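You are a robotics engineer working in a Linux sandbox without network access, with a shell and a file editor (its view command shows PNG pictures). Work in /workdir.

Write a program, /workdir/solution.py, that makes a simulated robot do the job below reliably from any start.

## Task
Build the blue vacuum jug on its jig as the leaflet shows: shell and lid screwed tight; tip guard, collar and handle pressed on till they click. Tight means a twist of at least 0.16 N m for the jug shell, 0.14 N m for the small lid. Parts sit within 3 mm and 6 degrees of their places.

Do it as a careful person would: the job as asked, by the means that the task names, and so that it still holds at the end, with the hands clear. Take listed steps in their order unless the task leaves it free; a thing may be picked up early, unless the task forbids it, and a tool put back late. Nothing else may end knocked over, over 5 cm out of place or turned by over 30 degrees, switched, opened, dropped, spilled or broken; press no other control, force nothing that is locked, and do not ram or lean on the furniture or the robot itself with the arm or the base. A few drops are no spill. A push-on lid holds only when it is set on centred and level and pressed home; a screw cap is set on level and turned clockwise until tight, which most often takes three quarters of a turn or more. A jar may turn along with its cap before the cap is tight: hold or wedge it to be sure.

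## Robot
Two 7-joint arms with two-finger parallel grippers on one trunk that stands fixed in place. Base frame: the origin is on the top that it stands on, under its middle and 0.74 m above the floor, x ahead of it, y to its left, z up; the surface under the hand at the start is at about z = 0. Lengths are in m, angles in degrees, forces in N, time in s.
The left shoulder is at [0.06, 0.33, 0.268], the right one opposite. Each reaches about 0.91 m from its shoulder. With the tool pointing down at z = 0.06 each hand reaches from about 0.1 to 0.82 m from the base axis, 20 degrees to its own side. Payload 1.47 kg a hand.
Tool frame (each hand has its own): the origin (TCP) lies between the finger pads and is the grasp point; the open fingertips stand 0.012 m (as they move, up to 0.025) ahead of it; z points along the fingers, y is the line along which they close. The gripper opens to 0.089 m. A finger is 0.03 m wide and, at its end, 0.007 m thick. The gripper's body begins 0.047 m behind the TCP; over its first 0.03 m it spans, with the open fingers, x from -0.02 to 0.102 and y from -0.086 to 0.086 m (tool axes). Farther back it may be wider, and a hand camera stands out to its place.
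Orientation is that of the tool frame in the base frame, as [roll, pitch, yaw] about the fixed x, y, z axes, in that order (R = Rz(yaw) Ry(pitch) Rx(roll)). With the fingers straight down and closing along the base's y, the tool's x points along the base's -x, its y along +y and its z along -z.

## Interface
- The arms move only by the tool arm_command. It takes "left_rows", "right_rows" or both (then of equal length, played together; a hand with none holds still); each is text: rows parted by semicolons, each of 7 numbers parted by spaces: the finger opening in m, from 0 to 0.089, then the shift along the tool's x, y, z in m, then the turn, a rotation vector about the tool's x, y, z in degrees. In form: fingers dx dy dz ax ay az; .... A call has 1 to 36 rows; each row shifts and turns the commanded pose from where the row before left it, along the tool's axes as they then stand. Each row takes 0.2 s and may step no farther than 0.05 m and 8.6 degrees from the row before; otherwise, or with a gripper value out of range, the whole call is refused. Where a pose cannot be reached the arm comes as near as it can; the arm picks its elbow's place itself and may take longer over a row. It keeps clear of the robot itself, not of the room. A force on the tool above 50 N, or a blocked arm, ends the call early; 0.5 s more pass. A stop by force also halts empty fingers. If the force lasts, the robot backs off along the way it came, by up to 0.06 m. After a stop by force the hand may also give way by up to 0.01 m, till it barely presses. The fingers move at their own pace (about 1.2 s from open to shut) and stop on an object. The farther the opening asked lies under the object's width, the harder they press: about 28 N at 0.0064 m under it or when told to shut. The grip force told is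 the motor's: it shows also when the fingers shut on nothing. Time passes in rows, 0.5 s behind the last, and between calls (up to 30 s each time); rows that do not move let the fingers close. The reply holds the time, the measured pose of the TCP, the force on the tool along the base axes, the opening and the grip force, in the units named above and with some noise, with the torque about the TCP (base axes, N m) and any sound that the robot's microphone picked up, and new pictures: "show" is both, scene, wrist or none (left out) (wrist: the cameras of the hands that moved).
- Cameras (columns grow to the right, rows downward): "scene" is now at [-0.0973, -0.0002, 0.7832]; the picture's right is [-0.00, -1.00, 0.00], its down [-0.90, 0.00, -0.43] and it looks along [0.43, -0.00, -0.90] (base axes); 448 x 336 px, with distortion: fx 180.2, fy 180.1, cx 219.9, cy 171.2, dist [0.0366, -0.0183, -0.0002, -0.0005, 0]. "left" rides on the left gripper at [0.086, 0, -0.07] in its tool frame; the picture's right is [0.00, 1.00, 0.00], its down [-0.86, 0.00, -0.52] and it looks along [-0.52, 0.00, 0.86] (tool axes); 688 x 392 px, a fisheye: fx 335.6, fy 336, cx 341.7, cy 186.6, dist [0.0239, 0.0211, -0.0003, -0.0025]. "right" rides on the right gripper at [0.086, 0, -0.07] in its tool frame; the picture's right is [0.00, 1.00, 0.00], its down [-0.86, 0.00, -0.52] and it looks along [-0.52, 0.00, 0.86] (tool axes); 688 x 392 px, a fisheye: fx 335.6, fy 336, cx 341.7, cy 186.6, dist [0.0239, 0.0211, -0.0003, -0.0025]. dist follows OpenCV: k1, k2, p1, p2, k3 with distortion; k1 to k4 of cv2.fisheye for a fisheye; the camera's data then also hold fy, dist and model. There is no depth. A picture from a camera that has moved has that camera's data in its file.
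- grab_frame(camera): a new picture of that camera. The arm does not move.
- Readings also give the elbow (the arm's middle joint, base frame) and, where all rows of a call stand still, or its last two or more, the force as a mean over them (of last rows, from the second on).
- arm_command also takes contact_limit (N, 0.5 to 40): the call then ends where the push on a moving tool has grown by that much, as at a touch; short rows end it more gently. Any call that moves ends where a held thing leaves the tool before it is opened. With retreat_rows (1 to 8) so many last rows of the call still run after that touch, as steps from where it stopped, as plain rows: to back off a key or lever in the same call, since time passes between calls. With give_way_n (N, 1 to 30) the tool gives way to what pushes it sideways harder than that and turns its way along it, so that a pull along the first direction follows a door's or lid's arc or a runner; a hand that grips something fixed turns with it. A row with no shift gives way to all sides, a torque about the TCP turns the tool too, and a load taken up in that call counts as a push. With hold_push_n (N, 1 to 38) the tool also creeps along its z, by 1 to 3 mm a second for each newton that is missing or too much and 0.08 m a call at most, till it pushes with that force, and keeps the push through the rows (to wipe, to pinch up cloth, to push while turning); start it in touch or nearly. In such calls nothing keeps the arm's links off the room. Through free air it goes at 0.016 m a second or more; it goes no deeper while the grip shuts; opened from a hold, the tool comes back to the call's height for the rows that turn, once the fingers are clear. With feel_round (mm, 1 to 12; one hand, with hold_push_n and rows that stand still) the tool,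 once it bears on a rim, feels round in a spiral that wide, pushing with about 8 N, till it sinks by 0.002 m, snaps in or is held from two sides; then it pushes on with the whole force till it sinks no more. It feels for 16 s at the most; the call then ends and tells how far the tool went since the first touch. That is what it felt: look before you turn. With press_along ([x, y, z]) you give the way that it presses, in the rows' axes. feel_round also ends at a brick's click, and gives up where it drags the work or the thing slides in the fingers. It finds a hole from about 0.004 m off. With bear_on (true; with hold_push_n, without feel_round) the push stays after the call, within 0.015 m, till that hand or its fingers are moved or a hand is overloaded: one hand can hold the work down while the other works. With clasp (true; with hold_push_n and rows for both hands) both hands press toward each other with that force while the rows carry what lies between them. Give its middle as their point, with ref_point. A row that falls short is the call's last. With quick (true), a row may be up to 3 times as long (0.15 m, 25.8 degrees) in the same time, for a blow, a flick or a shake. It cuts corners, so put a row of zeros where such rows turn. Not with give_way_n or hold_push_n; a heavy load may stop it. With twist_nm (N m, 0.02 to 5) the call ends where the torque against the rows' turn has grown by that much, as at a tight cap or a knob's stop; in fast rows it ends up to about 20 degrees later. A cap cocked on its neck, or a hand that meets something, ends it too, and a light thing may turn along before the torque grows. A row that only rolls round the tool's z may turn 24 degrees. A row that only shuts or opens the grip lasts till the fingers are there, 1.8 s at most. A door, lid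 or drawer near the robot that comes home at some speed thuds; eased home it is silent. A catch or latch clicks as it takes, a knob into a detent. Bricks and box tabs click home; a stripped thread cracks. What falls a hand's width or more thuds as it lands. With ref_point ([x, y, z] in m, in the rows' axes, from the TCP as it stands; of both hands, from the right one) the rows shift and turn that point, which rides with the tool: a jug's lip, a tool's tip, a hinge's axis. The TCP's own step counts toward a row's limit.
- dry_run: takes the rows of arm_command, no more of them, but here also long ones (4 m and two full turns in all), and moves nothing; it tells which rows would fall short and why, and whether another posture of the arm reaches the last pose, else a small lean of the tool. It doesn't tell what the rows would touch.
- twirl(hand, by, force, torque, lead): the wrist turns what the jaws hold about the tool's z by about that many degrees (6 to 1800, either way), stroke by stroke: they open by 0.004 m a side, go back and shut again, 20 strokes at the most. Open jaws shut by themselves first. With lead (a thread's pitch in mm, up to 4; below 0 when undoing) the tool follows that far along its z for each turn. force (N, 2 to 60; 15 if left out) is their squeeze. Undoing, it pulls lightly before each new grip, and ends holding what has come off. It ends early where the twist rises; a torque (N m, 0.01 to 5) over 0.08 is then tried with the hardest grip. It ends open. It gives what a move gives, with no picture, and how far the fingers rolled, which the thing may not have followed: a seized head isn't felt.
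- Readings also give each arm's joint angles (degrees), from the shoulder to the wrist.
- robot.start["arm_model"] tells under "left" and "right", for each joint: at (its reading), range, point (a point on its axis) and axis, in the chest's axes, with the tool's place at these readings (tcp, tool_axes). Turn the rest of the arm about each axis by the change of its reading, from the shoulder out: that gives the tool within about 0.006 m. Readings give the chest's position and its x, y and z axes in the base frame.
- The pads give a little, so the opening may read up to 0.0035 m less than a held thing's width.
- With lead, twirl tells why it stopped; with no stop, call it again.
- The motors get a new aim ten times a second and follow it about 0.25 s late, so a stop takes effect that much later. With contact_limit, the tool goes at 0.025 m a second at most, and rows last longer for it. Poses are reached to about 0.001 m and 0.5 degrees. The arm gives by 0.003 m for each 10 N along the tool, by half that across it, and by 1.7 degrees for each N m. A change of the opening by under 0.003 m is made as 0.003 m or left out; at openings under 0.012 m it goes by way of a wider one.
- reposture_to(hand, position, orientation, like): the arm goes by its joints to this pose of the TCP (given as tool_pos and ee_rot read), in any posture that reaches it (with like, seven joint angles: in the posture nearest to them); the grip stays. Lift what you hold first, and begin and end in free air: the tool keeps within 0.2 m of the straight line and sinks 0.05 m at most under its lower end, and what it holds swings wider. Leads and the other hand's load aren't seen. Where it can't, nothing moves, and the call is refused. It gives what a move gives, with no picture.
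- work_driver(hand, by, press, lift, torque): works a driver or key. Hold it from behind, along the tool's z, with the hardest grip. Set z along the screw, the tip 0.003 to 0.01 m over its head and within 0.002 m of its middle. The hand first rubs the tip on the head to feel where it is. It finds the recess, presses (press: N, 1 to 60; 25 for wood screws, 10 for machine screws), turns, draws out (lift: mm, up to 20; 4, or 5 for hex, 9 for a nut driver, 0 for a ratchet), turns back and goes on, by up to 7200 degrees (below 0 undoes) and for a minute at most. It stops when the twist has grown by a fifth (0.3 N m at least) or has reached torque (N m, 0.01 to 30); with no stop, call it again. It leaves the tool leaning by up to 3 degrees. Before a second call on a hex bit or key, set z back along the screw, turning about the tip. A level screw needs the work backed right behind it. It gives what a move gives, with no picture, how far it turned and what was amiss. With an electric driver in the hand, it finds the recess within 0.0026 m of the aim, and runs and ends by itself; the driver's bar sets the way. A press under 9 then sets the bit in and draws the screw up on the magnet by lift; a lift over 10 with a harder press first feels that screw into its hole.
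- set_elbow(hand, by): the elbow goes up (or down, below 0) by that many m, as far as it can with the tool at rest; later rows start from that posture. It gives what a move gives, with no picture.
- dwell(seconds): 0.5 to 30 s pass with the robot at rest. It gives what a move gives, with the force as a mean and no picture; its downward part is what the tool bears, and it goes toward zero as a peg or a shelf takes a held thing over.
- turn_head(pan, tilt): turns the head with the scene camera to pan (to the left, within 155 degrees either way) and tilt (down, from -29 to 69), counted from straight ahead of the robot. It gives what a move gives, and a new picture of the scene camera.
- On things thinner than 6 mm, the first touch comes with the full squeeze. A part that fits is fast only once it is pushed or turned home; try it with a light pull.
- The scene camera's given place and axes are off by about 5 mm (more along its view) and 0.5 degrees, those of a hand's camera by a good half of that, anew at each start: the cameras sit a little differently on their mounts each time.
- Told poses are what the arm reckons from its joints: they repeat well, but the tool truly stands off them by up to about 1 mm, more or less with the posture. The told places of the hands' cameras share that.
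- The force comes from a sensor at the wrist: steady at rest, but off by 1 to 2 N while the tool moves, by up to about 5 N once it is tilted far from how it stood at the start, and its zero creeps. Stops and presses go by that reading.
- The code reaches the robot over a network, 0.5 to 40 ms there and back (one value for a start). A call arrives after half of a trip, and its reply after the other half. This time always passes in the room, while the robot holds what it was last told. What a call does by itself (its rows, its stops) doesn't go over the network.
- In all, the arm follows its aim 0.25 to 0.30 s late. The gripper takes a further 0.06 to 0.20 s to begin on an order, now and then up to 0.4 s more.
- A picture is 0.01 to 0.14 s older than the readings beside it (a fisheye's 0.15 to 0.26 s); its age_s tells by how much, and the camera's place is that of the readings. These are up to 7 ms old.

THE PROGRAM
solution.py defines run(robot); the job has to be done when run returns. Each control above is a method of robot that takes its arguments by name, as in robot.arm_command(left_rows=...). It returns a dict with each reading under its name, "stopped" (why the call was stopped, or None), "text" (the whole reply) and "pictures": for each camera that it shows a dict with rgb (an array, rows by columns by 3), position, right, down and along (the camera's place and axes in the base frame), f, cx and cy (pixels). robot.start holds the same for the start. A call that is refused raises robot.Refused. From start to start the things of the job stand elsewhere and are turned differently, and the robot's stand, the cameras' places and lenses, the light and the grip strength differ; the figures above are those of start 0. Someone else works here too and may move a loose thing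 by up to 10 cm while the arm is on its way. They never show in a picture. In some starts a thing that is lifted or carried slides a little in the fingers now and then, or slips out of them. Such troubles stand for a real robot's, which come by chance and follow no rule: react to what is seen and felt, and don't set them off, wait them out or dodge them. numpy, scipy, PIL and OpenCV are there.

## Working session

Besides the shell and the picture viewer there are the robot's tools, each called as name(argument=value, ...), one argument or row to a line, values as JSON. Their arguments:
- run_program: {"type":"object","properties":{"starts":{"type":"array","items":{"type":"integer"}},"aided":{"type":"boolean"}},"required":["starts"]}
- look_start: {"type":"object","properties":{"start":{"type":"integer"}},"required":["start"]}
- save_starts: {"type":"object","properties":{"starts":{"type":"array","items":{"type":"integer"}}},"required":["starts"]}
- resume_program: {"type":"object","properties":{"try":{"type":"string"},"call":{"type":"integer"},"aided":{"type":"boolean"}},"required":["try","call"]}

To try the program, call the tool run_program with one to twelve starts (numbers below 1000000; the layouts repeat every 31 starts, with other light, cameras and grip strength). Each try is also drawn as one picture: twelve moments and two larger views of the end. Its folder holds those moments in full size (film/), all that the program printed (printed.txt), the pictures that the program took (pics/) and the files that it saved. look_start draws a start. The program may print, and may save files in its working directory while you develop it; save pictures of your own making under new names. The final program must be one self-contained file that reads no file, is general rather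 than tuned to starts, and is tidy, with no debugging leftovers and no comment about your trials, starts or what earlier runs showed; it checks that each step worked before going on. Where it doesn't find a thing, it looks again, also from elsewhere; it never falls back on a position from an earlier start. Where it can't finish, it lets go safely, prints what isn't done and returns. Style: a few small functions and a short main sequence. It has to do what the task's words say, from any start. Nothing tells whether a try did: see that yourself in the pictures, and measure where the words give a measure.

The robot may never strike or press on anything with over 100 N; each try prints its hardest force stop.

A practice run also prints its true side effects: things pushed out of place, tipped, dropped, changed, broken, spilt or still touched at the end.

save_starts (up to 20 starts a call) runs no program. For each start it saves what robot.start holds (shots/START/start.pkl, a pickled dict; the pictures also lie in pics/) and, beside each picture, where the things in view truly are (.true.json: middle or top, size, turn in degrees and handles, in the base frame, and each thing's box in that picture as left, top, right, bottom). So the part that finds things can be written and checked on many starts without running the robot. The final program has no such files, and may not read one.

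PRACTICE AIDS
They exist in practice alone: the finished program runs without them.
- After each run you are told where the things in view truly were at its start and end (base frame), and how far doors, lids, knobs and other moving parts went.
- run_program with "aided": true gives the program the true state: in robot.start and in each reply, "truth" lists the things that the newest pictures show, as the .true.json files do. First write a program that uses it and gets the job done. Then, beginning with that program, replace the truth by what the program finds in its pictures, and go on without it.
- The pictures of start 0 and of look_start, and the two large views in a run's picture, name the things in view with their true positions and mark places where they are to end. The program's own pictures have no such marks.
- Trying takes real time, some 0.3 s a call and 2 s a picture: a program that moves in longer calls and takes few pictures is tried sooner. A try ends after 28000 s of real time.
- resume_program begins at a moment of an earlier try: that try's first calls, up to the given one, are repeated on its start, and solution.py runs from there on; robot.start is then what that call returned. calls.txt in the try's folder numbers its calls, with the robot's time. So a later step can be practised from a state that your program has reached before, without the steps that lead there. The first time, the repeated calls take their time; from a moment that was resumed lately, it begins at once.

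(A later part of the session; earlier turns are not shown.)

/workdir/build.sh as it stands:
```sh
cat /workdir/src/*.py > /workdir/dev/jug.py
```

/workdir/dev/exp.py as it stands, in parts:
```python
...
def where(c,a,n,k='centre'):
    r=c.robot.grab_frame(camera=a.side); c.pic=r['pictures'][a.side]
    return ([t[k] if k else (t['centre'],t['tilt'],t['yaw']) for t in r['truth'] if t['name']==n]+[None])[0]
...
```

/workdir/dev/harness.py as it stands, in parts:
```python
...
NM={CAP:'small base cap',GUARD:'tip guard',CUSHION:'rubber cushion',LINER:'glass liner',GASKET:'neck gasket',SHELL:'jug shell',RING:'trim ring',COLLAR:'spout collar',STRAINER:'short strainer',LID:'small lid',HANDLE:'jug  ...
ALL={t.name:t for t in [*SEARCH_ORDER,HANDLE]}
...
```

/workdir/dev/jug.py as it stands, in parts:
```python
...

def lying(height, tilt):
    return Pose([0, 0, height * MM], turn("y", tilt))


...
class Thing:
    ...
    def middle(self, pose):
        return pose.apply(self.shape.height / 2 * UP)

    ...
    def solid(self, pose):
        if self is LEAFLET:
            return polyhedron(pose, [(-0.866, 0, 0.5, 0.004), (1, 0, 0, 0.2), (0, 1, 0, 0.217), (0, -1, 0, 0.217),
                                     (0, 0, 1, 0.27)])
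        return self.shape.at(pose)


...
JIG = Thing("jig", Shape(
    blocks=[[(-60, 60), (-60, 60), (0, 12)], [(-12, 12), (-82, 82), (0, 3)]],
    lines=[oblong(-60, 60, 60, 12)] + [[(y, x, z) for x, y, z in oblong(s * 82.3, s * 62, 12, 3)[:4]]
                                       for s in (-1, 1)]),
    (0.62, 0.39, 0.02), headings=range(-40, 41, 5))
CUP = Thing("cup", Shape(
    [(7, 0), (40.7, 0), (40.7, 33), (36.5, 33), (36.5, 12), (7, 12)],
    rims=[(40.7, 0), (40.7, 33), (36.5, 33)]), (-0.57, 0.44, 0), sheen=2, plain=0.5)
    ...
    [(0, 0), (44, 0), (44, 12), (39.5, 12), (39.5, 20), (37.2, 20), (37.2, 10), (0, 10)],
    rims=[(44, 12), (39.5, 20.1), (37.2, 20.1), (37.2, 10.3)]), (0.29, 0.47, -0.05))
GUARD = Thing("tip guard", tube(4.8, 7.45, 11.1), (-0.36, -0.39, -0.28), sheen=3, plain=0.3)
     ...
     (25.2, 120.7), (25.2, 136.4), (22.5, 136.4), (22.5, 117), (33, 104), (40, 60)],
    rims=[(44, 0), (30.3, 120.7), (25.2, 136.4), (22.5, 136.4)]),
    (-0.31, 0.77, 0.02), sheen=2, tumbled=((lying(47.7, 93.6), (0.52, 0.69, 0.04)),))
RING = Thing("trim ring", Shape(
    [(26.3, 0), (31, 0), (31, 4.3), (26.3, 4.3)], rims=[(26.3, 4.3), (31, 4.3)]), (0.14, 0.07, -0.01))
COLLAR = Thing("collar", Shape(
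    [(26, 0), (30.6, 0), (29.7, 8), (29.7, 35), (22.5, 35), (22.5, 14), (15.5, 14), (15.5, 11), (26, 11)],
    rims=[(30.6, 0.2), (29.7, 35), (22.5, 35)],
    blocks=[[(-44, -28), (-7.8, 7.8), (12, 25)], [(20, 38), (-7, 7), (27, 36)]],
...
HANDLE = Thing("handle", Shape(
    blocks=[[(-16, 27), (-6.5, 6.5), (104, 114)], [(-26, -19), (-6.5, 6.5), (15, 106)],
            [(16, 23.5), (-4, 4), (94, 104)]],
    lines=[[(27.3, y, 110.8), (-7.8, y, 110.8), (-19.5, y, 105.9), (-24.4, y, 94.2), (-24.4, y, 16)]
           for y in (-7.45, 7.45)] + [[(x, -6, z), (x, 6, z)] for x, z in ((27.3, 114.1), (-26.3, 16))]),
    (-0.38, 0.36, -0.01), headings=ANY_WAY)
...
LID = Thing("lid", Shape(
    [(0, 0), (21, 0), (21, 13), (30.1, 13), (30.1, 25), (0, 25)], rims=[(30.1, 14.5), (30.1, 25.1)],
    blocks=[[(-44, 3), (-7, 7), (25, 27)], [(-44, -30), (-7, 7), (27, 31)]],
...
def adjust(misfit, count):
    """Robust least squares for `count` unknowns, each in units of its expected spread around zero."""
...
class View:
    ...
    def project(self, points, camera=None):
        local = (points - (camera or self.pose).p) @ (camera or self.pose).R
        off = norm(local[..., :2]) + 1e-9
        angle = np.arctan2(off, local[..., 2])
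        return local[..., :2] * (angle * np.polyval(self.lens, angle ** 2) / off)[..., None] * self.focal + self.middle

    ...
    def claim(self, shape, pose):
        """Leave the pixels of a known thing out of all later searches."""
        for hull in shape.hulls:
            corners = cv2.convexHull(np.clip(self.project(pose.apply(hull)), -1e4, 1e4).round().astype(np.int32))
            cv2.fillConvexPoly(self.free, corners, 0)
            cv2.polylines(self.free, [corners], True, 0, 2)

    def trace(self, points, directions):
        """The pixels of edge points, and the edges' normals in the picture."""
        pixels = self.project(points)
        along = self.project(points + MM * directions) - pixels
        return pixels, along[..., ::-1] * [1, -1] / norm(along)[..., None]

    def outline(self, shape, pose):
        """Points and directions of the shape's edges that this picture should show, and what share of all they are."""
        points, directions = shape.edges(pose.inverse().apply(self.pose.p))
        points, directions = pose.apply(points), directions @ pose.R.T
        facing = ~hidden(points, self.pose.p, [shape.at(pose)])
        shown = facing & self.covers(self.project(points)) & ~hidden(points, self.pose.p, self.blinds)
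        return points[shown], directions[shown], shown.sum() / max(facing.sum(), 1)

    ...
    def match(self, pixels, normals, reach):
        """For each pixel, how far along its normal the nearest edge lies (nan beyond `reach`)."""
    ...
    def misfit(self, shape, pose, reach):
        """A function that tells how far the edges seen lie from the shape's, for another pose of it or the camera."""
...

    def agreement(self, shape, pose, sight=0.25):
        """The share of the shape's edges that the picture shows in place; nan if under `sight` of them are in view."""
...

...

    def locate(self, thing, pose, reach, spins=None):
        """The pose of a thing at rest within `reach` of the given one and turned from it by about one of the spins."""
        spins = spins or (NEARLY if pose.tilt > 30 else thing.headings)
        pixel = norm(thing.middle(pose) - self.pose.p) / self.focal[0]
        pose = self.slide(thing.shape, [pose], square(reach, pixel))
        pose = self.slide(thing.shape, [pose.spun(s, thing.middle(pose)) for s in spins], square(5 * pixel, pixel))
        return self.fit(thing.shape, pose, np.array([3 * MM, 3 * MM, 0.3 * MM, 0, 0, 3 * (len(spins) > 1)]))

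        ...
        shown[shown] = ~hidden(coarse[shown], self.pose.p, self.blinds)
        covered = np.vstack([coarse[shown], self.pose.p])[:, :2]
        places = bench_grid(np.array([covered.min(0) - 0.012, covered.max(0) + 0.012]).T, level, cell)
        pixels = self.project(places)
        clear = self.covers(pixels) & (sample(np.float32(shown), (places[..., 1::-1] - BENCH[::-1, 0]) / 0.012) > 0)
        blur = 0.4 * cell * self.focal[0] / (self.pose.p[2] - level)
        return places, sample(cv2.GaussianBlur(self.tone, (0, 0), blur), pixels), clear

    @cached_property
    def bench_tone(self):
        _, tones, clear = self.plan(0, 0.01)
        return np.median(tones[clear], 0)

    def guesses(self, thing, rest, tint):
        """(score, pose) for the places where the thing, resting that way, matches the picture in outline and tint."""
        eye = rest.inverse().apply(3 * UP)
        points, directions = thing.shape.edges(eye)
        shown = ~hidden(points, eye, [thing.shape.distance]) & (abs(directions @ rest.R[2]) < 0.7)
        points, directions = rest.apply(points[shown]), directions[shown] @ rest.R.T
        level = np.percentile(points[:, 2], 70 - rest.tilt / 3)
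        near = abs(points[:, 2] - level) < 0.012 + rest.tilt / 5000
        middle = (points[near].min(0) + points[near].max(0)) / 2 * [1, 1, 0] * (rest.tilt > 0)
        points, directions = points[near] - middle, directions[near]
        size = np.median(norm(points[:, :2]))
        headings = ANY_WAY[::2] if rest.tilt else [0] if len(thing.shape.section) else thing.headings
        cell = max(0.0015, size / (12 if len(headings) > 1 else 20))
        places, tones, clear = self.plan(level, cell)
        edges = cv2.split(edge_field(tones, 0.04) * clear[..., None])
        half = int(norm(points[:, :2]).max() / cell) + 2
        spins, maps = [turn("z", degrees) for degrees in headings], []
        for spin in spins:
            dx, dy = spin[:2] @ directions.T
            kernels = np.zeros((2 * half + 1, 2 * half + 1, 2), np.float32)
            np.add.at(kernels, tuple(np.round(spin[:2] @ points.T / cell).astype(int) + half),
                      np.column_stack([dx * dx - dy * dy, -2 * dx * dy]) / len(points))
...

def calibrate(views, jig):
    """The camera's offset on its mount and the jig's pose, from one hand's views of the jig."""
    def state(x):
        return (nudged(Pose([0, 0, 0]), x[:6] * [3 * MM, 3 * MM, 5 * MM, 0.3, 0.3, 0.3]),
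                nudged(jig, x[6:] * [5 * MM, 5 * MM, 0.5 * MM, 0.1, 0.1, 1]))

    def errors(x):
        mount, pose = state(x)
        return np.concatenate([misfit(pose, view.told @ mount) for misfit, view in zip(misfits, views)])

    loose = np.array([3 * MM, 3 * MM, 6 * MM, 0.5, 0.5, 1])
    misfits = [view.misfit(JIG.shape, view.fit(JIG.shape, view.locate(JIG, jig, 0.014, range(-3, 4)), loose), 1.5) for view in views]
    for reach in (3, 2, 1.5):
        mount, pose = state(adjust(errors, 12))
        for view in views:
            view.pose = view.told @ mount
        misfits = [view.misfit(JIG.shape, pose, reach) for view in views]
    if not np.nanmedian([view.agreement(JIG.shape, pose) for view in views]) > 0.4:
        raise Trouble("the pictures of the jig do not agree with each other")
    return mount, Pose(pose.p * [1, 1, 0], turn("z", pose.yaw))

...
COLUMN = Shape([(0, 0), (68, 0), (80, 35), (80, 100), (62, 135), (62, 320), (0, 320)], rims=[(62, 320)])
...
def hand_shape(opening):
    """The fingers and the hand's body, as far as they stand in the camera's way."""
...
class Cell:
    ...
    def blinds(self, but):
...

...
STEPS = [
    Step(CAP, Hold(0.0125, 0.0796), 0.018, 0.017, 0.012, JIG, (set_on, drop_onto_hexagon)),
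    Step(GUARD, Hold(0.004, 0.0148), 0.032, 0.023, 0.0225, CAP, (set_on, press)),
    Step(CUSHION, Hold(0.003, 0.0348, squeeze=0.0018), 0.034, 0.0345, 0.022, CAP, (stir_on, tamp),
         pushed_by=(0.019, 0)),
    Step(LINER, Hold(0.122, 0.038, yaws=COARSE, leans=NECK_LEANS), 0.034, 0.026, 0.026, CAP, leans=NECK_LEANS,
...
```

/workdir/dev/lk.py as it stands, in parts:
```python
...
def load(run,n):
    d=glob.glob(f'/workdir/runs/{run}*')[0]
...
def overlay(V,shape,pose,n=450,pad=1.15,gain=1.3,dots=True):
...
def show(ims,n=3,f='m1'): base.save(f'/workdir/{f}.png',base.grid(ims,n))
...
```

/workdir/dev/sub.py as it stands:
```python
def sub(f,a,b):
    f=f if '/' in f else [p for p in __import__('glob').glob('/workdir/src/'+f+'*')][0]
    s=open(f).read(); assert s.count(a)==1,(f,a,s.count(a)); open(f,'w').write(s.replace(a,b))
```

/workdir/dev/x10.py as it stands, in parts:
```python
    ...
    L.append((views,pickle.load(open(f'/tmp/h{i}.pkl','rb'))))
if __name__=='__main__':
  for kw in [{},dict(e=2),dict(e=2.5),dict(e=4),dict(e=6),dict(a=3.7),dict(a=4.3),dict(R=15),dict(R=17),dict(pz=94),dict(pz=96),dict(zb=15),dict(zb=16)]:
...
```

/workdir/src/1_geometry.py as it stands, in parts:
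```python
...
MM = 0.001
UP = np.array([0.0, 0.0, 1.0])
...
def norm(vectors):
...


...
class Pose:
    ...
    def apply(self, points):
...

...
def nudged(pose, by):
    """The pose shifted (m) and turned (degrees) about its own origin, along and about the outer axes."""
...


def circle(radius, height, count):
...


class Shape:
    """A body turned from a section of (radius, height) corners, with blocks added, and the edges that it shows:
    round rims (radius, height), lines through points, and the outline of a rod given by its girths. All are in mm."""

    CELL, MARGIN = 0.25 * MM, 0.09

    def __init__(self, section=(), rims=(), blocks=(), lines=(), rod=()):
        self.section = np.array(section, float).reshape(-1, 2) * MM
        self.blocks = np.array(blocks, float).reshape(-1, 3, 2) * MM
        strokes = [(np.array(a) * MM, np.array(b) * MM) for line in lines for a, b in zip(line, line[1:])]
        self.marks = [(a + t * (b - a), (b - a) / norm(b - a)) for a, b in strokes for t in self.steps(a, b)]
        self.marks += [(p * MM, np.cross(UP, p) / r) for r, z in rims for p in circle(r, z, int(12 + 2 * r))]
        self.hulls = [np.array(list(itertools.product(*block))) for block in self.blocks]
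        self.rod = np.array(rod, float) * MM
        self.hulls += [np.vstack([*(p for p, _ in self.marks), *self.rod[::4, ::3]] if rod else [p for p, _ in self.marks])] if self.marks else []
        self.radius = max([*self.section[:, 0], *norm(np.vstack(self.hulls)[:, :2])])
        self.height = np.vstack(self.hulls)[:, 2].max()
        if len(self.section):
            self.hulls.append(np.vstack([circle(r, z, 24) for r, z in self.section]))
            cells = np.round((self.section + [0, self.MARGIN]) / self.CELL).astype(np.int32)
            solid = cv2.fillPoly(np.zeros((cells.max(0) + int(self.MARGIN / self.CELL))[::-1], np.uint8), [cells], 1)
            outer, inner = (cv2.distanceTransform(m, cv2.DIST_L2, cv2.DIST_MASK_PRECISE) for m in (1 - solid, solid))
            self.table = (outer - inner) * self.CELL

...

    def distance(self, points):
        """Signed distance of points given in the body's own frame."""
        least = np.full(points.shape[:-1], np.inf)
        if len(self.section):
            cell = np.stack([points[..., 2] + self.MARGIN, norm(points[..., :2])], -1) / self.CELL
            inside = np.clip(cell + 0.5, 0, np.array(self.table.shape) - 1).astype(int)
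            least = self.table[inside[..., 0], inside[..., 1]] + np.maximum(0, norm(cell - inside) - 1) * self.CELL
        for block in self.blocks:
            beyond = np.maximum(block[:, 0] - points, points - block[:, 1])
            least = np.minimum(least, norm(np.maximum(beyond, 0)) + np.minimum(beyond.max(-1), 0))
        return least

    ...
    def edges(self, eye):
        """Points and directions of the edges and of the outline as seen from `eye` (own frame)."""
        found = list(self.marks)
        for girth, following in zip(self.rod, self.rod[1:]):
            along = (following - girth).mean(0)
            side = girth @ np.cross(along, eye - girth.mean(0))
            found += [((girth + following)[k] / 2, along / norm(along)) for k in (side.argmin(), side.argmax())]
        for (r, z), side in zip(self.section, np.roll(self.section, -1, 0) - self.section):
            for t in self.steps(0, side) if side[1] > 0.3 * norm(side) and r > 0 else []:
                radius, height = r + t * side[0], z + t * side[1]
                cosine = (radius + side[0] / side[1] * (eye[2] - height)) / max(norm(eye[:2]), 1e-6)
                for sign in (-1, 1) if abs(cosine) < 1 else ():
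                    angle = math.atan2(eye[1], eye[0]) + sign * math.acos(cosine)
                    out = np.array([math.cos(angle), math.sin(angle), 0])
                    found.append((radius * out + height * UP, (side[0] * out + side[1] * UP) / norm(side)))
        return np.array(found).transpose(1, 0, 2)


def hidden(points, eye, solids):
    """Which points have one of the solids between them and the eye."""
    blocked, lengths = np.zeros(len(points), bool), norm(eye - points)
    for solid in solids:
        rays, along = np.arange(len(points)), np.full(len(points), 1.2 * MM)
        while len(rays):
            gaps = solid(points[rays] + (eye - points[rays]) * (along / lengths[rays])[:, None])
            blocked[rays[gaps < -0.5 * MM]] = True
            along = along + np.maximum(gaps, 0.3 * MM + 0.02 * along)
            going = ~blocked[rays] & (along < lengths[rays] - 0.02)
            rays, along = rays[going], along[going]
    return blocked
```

```bash
cd /workdir/dev && python - <<'E'
import re
f='/workdir/src/1_geometry.py'; s=open(f).read()
a=s.index('class Shape:'); b=s.index('        self.radius = max(')
s=s[:a]+'''def globe(count):
    """Directions spread evenly over the sphere."""
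    heights, angles = np.linspace(-1, 1, 2 * count + 1)[1::2], 2.4 * np.arange(count)
    return np.column_stack([np.sqrt(1 - heights ** 2) * trig(angles) for trig in (np.cos, np.sin)] + [heights])


class Shape:
    """A body turned from a section of (radius, height) corners, with blocks added, and the edges that it shows:
    round rims (radius, height) and lines through points, or the `flank` lines from along its y. All are in mm."""

    CELL, MARGIN, SIDES = 0.25 * MM, 0.09, globe(200)

    def __init__(self, section=(), rims=(), blocks=(), lines=(), flank=()):
        self.section = np.array(section, float).reshape(-1, 2) * MM
        self.blocks = np.array(blocks, float).reshape(-1, 3, 2) * MM
        self.marks, self.flank = self.dotted(lines), self.dotted(flank)
        self.marks += [(p * MM, np.cross(UP, p) / r) for r, z in rims for p in circle(r, z, int(12 + 2 * r))]
        self.hulls = [np.array(list(itertools.product(*block))) for block in self.blocks]
        self.hulls += [np.array([p for p, _ in self.marks])] if self.marks else []
'''+s[b:]
s=s.replace('''    def distance(self, points):
        """Signed''','''    def dotted(self, lines):
        strokes = [(np.array(a) * MM, np.array(b) * MM) for line in lines for a, b in zip(line, line[1:])]
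        return [(a + t * (b - a), (b - a) / norm(b - a)) for a, b in strokes for t in self.steps(a, b)]

    def distance(self, points):
        """Signed''')
a=s.index('        found = list(self.marks)'); b=s.index('        for (r, z), side in zip(self.section')
s=s[:a]+'''        found = list(self.flank if self.flank and abs(eye[1]) > 0.5 * norm(eye - self.middle) else self.marks)
'''+s[b:]
s=s.replace('''        self.height = np.vstack(self.hulls)[:, 2].max()
''','''        self.height = np.vstack(self.hulls)[:, 2].max()
        self.middle = self.height / 2 * UP
''')
s=s.replace('''        return np.array(found).transpose(1, 0, 2)

''','''        return np.array(found).transpose(1, 0, 2)

    @cached_property
    def aspects(self):
        """For each of the SIDES, some of the edge points seen from it (about the middle) with their directions,
        and how many such points there are in all."""
        picks, counts = [], []
        for side in self.SIDES:
            eye = self.middle + 0.25 * side
            points, directions = self.edges(eye)
            shown = np.flatnonzero(~hidden(points, eye, [self.distance]))
            pick = shown[np.linspace(0, len(shown) - 1, 48).astype(int)]
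            picks.append([points[pick] - self.middle, directions[pick]])
            counts.append(len(shown))
        return np.float32(picks), np.array(counts)

    def depth(self, turns):
        """How far the body reaches down from its middle, for each of the orientations."""
        return -(turns[..., 2, :] @ (np.vstack(self.hulls) - self.middle).T).min(-1)

''')
open(f,'w').write(s)
from sub import sub
sub('2','''        return pose.apply(self.shape.height / 2 * UP)''','''        return pose.apply(self.shape.middle)''')
sub('2','''    blocks=[[(-16, 27), (-6.5, 6.5), (104, 114)],''','''    blocks=[[(-16, 27), (-6.5, 6.5), (105.5, 114)],''')
sub('2','''((27.3, 114.1), (-26.3, 16))]),''','''((27.3, 114.1), (-26.3, 16))],
    flank=[bend(19.9, y) + bend(12.1, y)[::-1] + bend(19.9, y)[:1] for y in (-6.6, 6.6)]
    + [[(16, y, 105), (16, y, 95), (24, y, 95), (24, y, 105)] for y in (-4, 4)]),''')
sub('2','''def lying(''','''def bend(radius, y):
    """A line along the handle, from its upper end round its corner to its lower end."""
    corner = [(x - 7, y, z + 94) for x, z, _ in circle(radius, 0, 24)[6:13]]
    return [(27.2, y, 94 + radius), *corner, (-7 - radius, y, 15.3)]


def lying(''')
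sub('2','''(26.3, 4.3)], rims''','''(26.3, 4.3)], rims''')
sub('2','''    rims=[(44, 12), (39.5, 20.1), (37.2, 20.1), (37.2, 10.3)])''','''    rims=[(44, 12), (39.5, 20.1), (37.2, 20.1), (37.2, 10.3), (42, 0)])''')
sub('2','''    rims=[(30.6, 0.2), (29.7, 35), (22.5, 35)],''','''    rims=[(30.6, 0.2), (29.7, 35), (22.5, 35), (26, 0)],''')
sub('2','''    rims=[(44, 0), (30.3, 120.7)''','''    rims=[(44, 0), (30.3, 120.7)''')
sub('2','''rims=[(30.1, 14.5), (30.1, 25.1)],''','''rims=[(30.1, 14.5), (30.1, 25.1), (20, 0)],''')
sub('3','''    def locate(self, thing''','''    @cached_property
    def gaps(self):
        """For each of twelve directions, how far each pixel is from an edge that runs that way; nan if not free."""
        plain = [np.uint8(self.field[..., :2] @ way[:2] * self.free < 0.6) for way in circle(1, 0, 12)]
        return np.where(self.free, [cv2.distanceTransform(mask, cv2.DIST_L2, 3) for mask in plain], np.nan)

    def likeness(self, shape, middles, turns, slack):
        """For many poses at once, how much of the shape's edges lies within about `slack` of the picture's."""
        picks, counts = shape.aspects
        eyes = np.einsum("nij,ni->nj", turns, self.pose.p - middles)
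        sides = (eyes @ shape.SIDES.T).argmax(1)
        points, directions = (picks[sides] @ turns.transpose(0, 2, 1)[:, None]).transpose(1, 0, 2, 3)
        pixels, normals = self.trace(points + middles[:, None], directions)
        ways = np.round(np.arctan2(normals[..., 1], normals[..., 0]) * 12 / math.pi).astype(int) % 12
        x, y = np.clip(pixels + 0.5, 0, np.array(self.free.shape[::-1]) - 1).astype(int).transpose(2, 0, 1)
        far = self.gaps[ways, y, x] * (norm(eyes) / self.focal[0] / slack)[:, None]
        return np.nan_to_num(1 / (1 + far * far) - 0.3).mean(1) * np.sqrt(counts[sides] / counts.max())

    def locate(self, thing''')
sub('3','''def calibrate(''','''def scatter(thing, low, high, count, rng):
    """Middles and orientations for a thing whose lowest point is somewhere in a box, most of them much like a rest."""
    def shaken(turns):
        return Rotation.from_rotvec(rng.normal(0, 0.2, (len(turns), 3))).as_matrix() @ turns

    pool = Rotation.random(1200, rng).as_matrix()
    for start in range(0, 1200, 100):
        other = shaken(pool[start:])
        lower = thing.shape.depth(other) < thing.shape.depth(pool[start:])
        pool[start:][lower] = other[lower]
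    pool[::8] = np.eye(3)
    picks, places = rng.integers(1200, size=count), rng.uniform(low, high, (count, 3))
    places[::2, 2] = low[2]
    spins = Rotation.from_rotvec(np.outer(rng.uniform(0, 2 * math.pi, count), UP)).as_matrix()
    return places + np.outer(thing.shape.depth(pool)[picks], UP), spins @ pool[picks]


def hunt(thing, views, low, high):
    """The likeliest poses of a thing that may lie any way up in a box: random ones, bettered in ever smaller steps."""
    def score(middles, turns, slack):
        return sum(view.likeness(shape, middles, turns, max(slack * size, 0.6 * MM)) for view in views)

    shape, rng = thing.shape, np.random.default_rng(0)
    size = np.median(norm(np.vstack(shape.hulls) - shape.middle))
    batches = [scatter(thing, low, high, 5000, rng) for _ in range(4 + int(np.prod((high - low)[:2]) / size ** 2 / 40))]
    scores = np.concatenate([score(*batch, 0.2) for batch in batches])
    middles, turns = (np.concatenate(part) for part in zip(*batches))
    for count, spread in zip(np.geomspace(400, 6, 24).astype(int), np.geomspace(0.2, 0.03, 24)):
        order = np.argsort(-scores)[:5000]
        kinds = np.round(np.hstack([middles / size, turns[:, :, 2]])[order] * 2)
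        best = order[np.sort(np.unique(kinds, axis=0, return_index=True)[1])[:count]]
        steps = rng.normal(0, spread, (len(best), 2000 // count, 6)) * (np.arange(2000 // count) > 0)[:, None]
        middles = (middles[best, None] + 0.7 * size * steps[..., :3]).reshape(-1, 3)
        turns = Rotation.from_rotvec(steps[..., 3:].reshape(-1, 3)).as_matrix() @ turns[best].repeat(2000 // count, 0)
        middles[:, 2] = np.maximum(middles[:, 2], shape.depth(turns))
        scores = score(middles, turns, spread)
        keep = scores.reshape(len(best), -1).argmax(1) + np.arange(len(best)) * (2000 // count)
        middles, turns, scores = middles[keep], turns[keep], scores[keep]
    return [Pose(middle - R @ shape.middle, R) for middle, R in zip(middles, turns)]


def fit_all(shape, pose, views):
    """Fit all six freedoms of the pose to the nearest edges in all views."""
    def moved(x):
        return nudged(pose @ Pose(shape.middle), x * [2 * MM, 2 * MM, 2 * MM, 3, 3, 3]) @ Pose(-shape.middle)

    for reach in (3, 2, 1.5):
        misfits = [view.misfit(shape, pose, reach) for view in views]
        pose = moved(adjust(lambda x: np.concatenate([misfit(moved(x)) for misfit in misfits]), 6))
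    return pose


def calibrate(''')
E
sh ../build.sh; cat > hunt.py <<'E'
from lk import *
from harness import NM
import time
def mask(V,part,extra=()):
    W=V.L['where']; known={}
    for name,pose in W.items():
        if name.startswith('blob'): continue
        elif ALL[name] is not part: known[ALL[name]]=pose
    known.update(extra); known.pop(part,None)
    for th,pose in known.items():
        V.blinds.append(th.solid(pose))
        if th not in (JIG,CUP): V.claim(th.shape,pose)
    for s in (.33,-.33): V.claim(COLUMN,Pose([0.06,s,0]))
    V.claim(hand_shape(V.L['width']),V.tool)
def cases():
    for run in sorted(glob.glob('/workdir/runs/*/drops.pkl')):
        d=os.path.dirname(run); D=pickle.load(open(run,'rb')); ns=sorted(int(f[:4]) for f in os.listdir(d+'/looks'))
        for e in D:
            if e['part']!='all': yield os.path.basename(d),ALL[e['part']],[n for n in ns if e['calls'][0]<n<=e['calls'][1]],e['spot']
def judge(part,views,poses):
    res=[]
    for p in poses:
        p=fit_all(part.shape,p,views)
        a=np.nanmean([V.agreement(part.shape,p,0.15) for V in views])
        l=np.mean([V.likeness(part.shape,part.middle(p)[None],p.R[None],0.8*MM)[0] for V in views])
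        res.append((round(float(l),2),round(float(a),2),p))
    return sorted(res,key=lambda r:-r[0])
if __name__=='__main__':
    ims=[]; C=list(cases()); found={}
    for i in eval(sys.argv[1]):
        run,part,ns,spot=C[i]; views=[load(run,n) for n in ns]; t0=time.time()
        for V in views: mask(V,part,found.setdefault(run,{}))
        res=judge(part,views,hunt(part,views,spot*[1,1,0]-[.16,.16,0],spot*[1,1,0]+[.16,.16,.03])); l,a,pose=res[0]
        if a>0.4: found[run][part]=pose
        t=views[0].L['truth'].get(NM[part])
        print(i,run[-3:],part.name,[r[:2] for r in res[:4]],part.middle(pose).round(3),round(pose.tilt),t and (t['centre'],t['tilt']),round(time.time()-t0),flush=True)
        im=overlay(views[1],part.shape,pose,n=240,pad=1.8); cv2.putText(im,f'{i} {part.name} {a:.2f}',(2,12),0,.45,(255,255,0),1); ims.append(im)
    show(ims,6); pickle.dump({r:{k.name:v for k,v in f.items()} for r,f in found.items()},open('/tmp/found.pkl','wb'))
E
python hunt.py "range(23)" 2>&1 | grep -v Warn
```

```text
0 133 tip guard [(0.6, 0.63), (0.46, 0.58), (0.45, 0.55), (0.24, 0.42)] [0.168 0.081 0.006] 2 None 10
1 133 collar [(0.08, 0.25), (0.07, 0.23), (0.06, 0.23), (0.05, 0.27)] [0.242 0.02  0.049] 83 None 5
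2 133 handle [(0.51, 0.75), (0.21, 0.35), (0.16, 0.28), (0.11, 0.31)] [ 0.289 -0.104  0.008] 90 None 4
3 135 strainer [(0.12, 0.26), (0.1, 0.28), (0.1, 0.27), (0.09, 0.27)] [ 0.329 -0.028  0.019] 88 ([0.32, -0.207, 0.016], 79) 5
4 135 tip guard [(0.48, 0.57), (0.48, 0.55), (0.45, 0.44), (0.41, 0.43)] [ 0.191 -0.157  0.008] 88 ([0.191, -0.156, 0.008], 90) 9
5 135 collar [(0.56, 0.84), (0.37, 0.43), (0.32, 0.4), (0.15, 0.3)] [ 0.293 -0.492  0.018] 180 None 4
6 135 lid [(0.55, 0.83), (0.3, 0.48), (0.25, 0.35), (0.06, 0.23)] [ 0.48  -0.386  0.016] 0 None 5
7 135 handle [(0.38, 0.61), (0.33, 0.45), (0.26, 0.38), (0.25, 0.44)] [ 0.435 -0.225  0.007] 88 None 4
8 135 trim ring [(0.68, 0.86), (0.47, 0.85), (0.45, 0.76), (0.14, 0.25)] [ 0.303 -0.391  0.002] 1 None 4
9 135 gasket [(0.25, 0.41), (0.25, 0.44), (0.24, 0.35), (0.24, 0.41)] [0.305 0.059 0.025] 72 None 5
10 135 base cap [(0.57, 0.83), (0.36, 0.73), (0.3, 0.41), (0.23, 0.42)] [0.216 0.153 0.011] 1 None 5
11 135 liner [(0.14, 0.24), (0.09, 0.28), (0.07, 0.24), (0.05, 0.21)] [0.197 0.571 0.066] 29 None 5
12 135 shell [(0.35, 0.77), (0.1, 0.24), (0.07, 0.27), (0.07, 0.19)] [0.193 0.093 0.043] 92 None 5
13 145 strainer [(0.44, 0.65), (0.42, 0.66), (0.23, 0.33), (0.23, 0.33)] [0.438 0.206 0.017] 80 ([0.438, 0.207, 0.017], 79) 4
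14 145 tip guard [(0.48, 0.46), (0.39, 0.43), (0.27, 0.34), (0.2, 0.4)] [ 0.546 -0.399  0.007] 1 ([0.546, -0.399, 0.006], 180) 10
15 145 handle [(0.5, 0.69), (0.16, 0.21), (0.16, 0.42), (0.15, 0.23)] [ 0.368 -0.138  0.007] 90 ([0.361, -0.134, 0.008], 90) 4
16 145 trim ring [(0.66, 0.87), (0.47, 0.94), (0.37, 0.34), (0.28, 0.45)] [ 0.379 -0.408  0.002] 1 ([0.378, -0.408, 0.002], 0) 4
17 145 gasket [(0.59, 0.83), (0.47, 0.76), (0.47, 0.51), (0.35, 0.46)] [0.229 0.099 0.023] 22 ([0.229, 0.1, 0.023], 23) 5
18 145 base cap [(0.46, 0.8), (0.24, 0.57), (0.22, 0.45), (0.22, 0.5)] [0.245 0.078 0.033] 16 ([0.245, 0.079, 0.033], 16) 4
19 145 liner [(0.23, 0.59), (0.13, 0.29), (0.12, 0.31), (0.11, 0.23)] [ 0.242 -0.006  0.042] 79 ([0.243, -0.004, 0.042], 77) 4
20 145 shell [(0.47, 0.9), (0.04, 0.17), (0.03, 0.16), (0.03, 0.2)] [-0.004 -0.159  0.043] 93 ([-0.004, -0.159, 0.043], 94) 4
21 148 strainer [(0.48, 0.71), (0.22, 0.32), (0.19, 0.33), (0.14, 0.24)] [ 0.239 -0.169  0.018] 80 ([0.239, -0.169, 0.017], 79) 4
22 148 collar [(0.38, 0.69), (0.31, 0.53), (0.11, 0.3), (0.1, 0.24)] [0.146 0.102 0.03 ] 92 None 4
```

```bash
cd /workdir/dev && python - <<'E'
from sub import sub
sub('/workdir/dev/hunt.py','''        if th not in (JIG,CUP): V.claim(th.shape,pose)
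''','''        if th.shape.height>0.05: V.claim(th.shape,pose)
        elif th is not JIG: V.discount(th.shape,pose)
''')
sub('/workdir/dev/hunt.py','''        V.blinds.append(th.solid(pose))
''','')
sub('/workdir/dev/hunt.py','''    for s in (.33,-.33)''','''    V.blinds+=[th.solid(p) for th,p in known.items()]
    for s in (.33,-.33)''')
sub('3','''    def trace(self''','''    def discount(self, shape, pose):
        """Leave just the edges of a known thing out, for something may lie on it."""
        points, directions, _ = self.outline(shape, pose)
        ends = self.project(points[:, None] + [[-1.7 * MM], [1.7 * MM]] * directions[:, None])
        cv2.polylines(self.free, list(ends.round().astype(np.int32)), False, 0, 4)

    def trace(self''')
E
sh ../build.sh; cat > x12.py <<'E'
from hunt import *
C=list(cases()); F=pickle.load(open('/tmp/found.pkl','rb')); parts=[s.part for s in STEPS]; ims=[]
k=int(sys.argv[1])
for i,(run,part,ns,spot) in enumerate(C):
    if i%2!=k or i in(1,3,9,11): continue
    found={p:F[run][p.name] for (r,p,_,_) in C[:i+1] if r==run and p.name in F[run]}
    for j in range(4):
        other=parts[(i*4+j)%11]
        views=[load(run,n) for n in ns]
        for V in views:
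            mask(V,other,found); p=found.get(other) or V.L['where'].get(other.name)
            if p: V.claim(other.shape,p)
        l,a,pose=judge(other,views,hunt(other,views,spot*[1,1,0]-[.16,.16,0],spot*[1,1,0]+[.16,.16,.03]))[0]
        print(other.name,i,l,a,other.middle(pose).round(3),round(pose.tilt),flush=True)
        if l>0.28 or a>0.45:
            im=overlay(views[1],other.shape,pose,n=200,pad=1.8); cv2.putText(im,f'{i} {other.name} {l} {a:.2f}',(2,12),0,.4,(255,255,0),1); ims.append(im)
show(ims,7,f'm{k+1}')
E
export OMP_NUM_THREADS=1 OPENBLAS_NUM_THREADS=1; python x12.py 0 >/tmp/a0 2>/tmp/e0 & python x12.py 1 >/tmp/a1 2>/tmp/e1; wait; tail -n2 /tmp/e0; cat /tmp/a0 /tmp/a1 | python -c "
import sys,re,collections
D=collections.defaultdict(list)
for l in sys.stdin:
    m=re.match(r'([a-z ]+) (\d+) (\S+) (\S+)',l); D[m[1]].append((m[3],m[4]))
for k,v in D.items(): print(k,' '.join(f'{a}/{b}' for a,b in sorted(v,reverse=True)))"; python -c "
import cv2,numpy as np
a,b=cv2.imread('/workdir/m1.png'),cv2.imread('/workdir/m2.png'); w=max(a.shape[1],b.shape[1])
cv2.imwrite('/workdir/m1.png',np.vstack([np.pad(x,((0,0),(0,w-x.shape[1]),(0,0))) for x in (a,b)]))"
```

```text
/workdir/dev/hunt.py:25: RuntimeWarning: Mean of empty slice
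  a=np.nanmean([V.agreement(part.shape,p,0.15) for V in views])
base cap 0.29/0.55 0.27/0.56 0.24/0.62 0.2/0.42 0.11/0.39 0.07/0.3 0.06/0.14 0.03/0.23
tip guard 0.42/0.67 0.31/0.33 0.3/0.41 0.28/0.83 0.26/0.61 0.26/0.5 0.2/0.38
cushion 0.27/0.41 0.23/0.39 0.21/0.38 0.21/0.33 0.2/0.29 0.19/0.41 0.19/0.41
liner 0.06/0.35 0.06/0.27 0.05/0.19 0.04/0.17 0.04/0.15 0.03/0.19
handle 0.19/0.47 0.16/0.44 0.16/0.21 0.15/0.46 0.14/0.38 0.14/0.32 0.13/0.28 0.1/0.46
strainer 0.3/0.84 0.25/0.42 0.23/0.35 0.2/0.4 0.19/0.72 0.16/0.37 0.15/0.3 0.12/0.38
lid 0.39/0.8 0.26/0.37 0.13/0.3 0.12/0.27 0.09/0.32 0.09/0.25 0.08/0.22 0.06/0.25
shell 0.09/0.27 0.07/0.36 0.06/0.32 0.06/0.2 0.05/0.21 0.02/0.19
trim ring 0.43/0.31 0.27/0.4 0.25/0.77 0.25/0.36 0.24/0.34 0.22/0.33
collar 0.4/0.64 0.15/0.29 0.15/0.25 0.13/0.34 0.11/0.23 0.1/0.27 0.07/0.34
gasket 0.27/0.35 0.25/0.31 0.24/0.31 0.2/0.34 0.17/0.39
```

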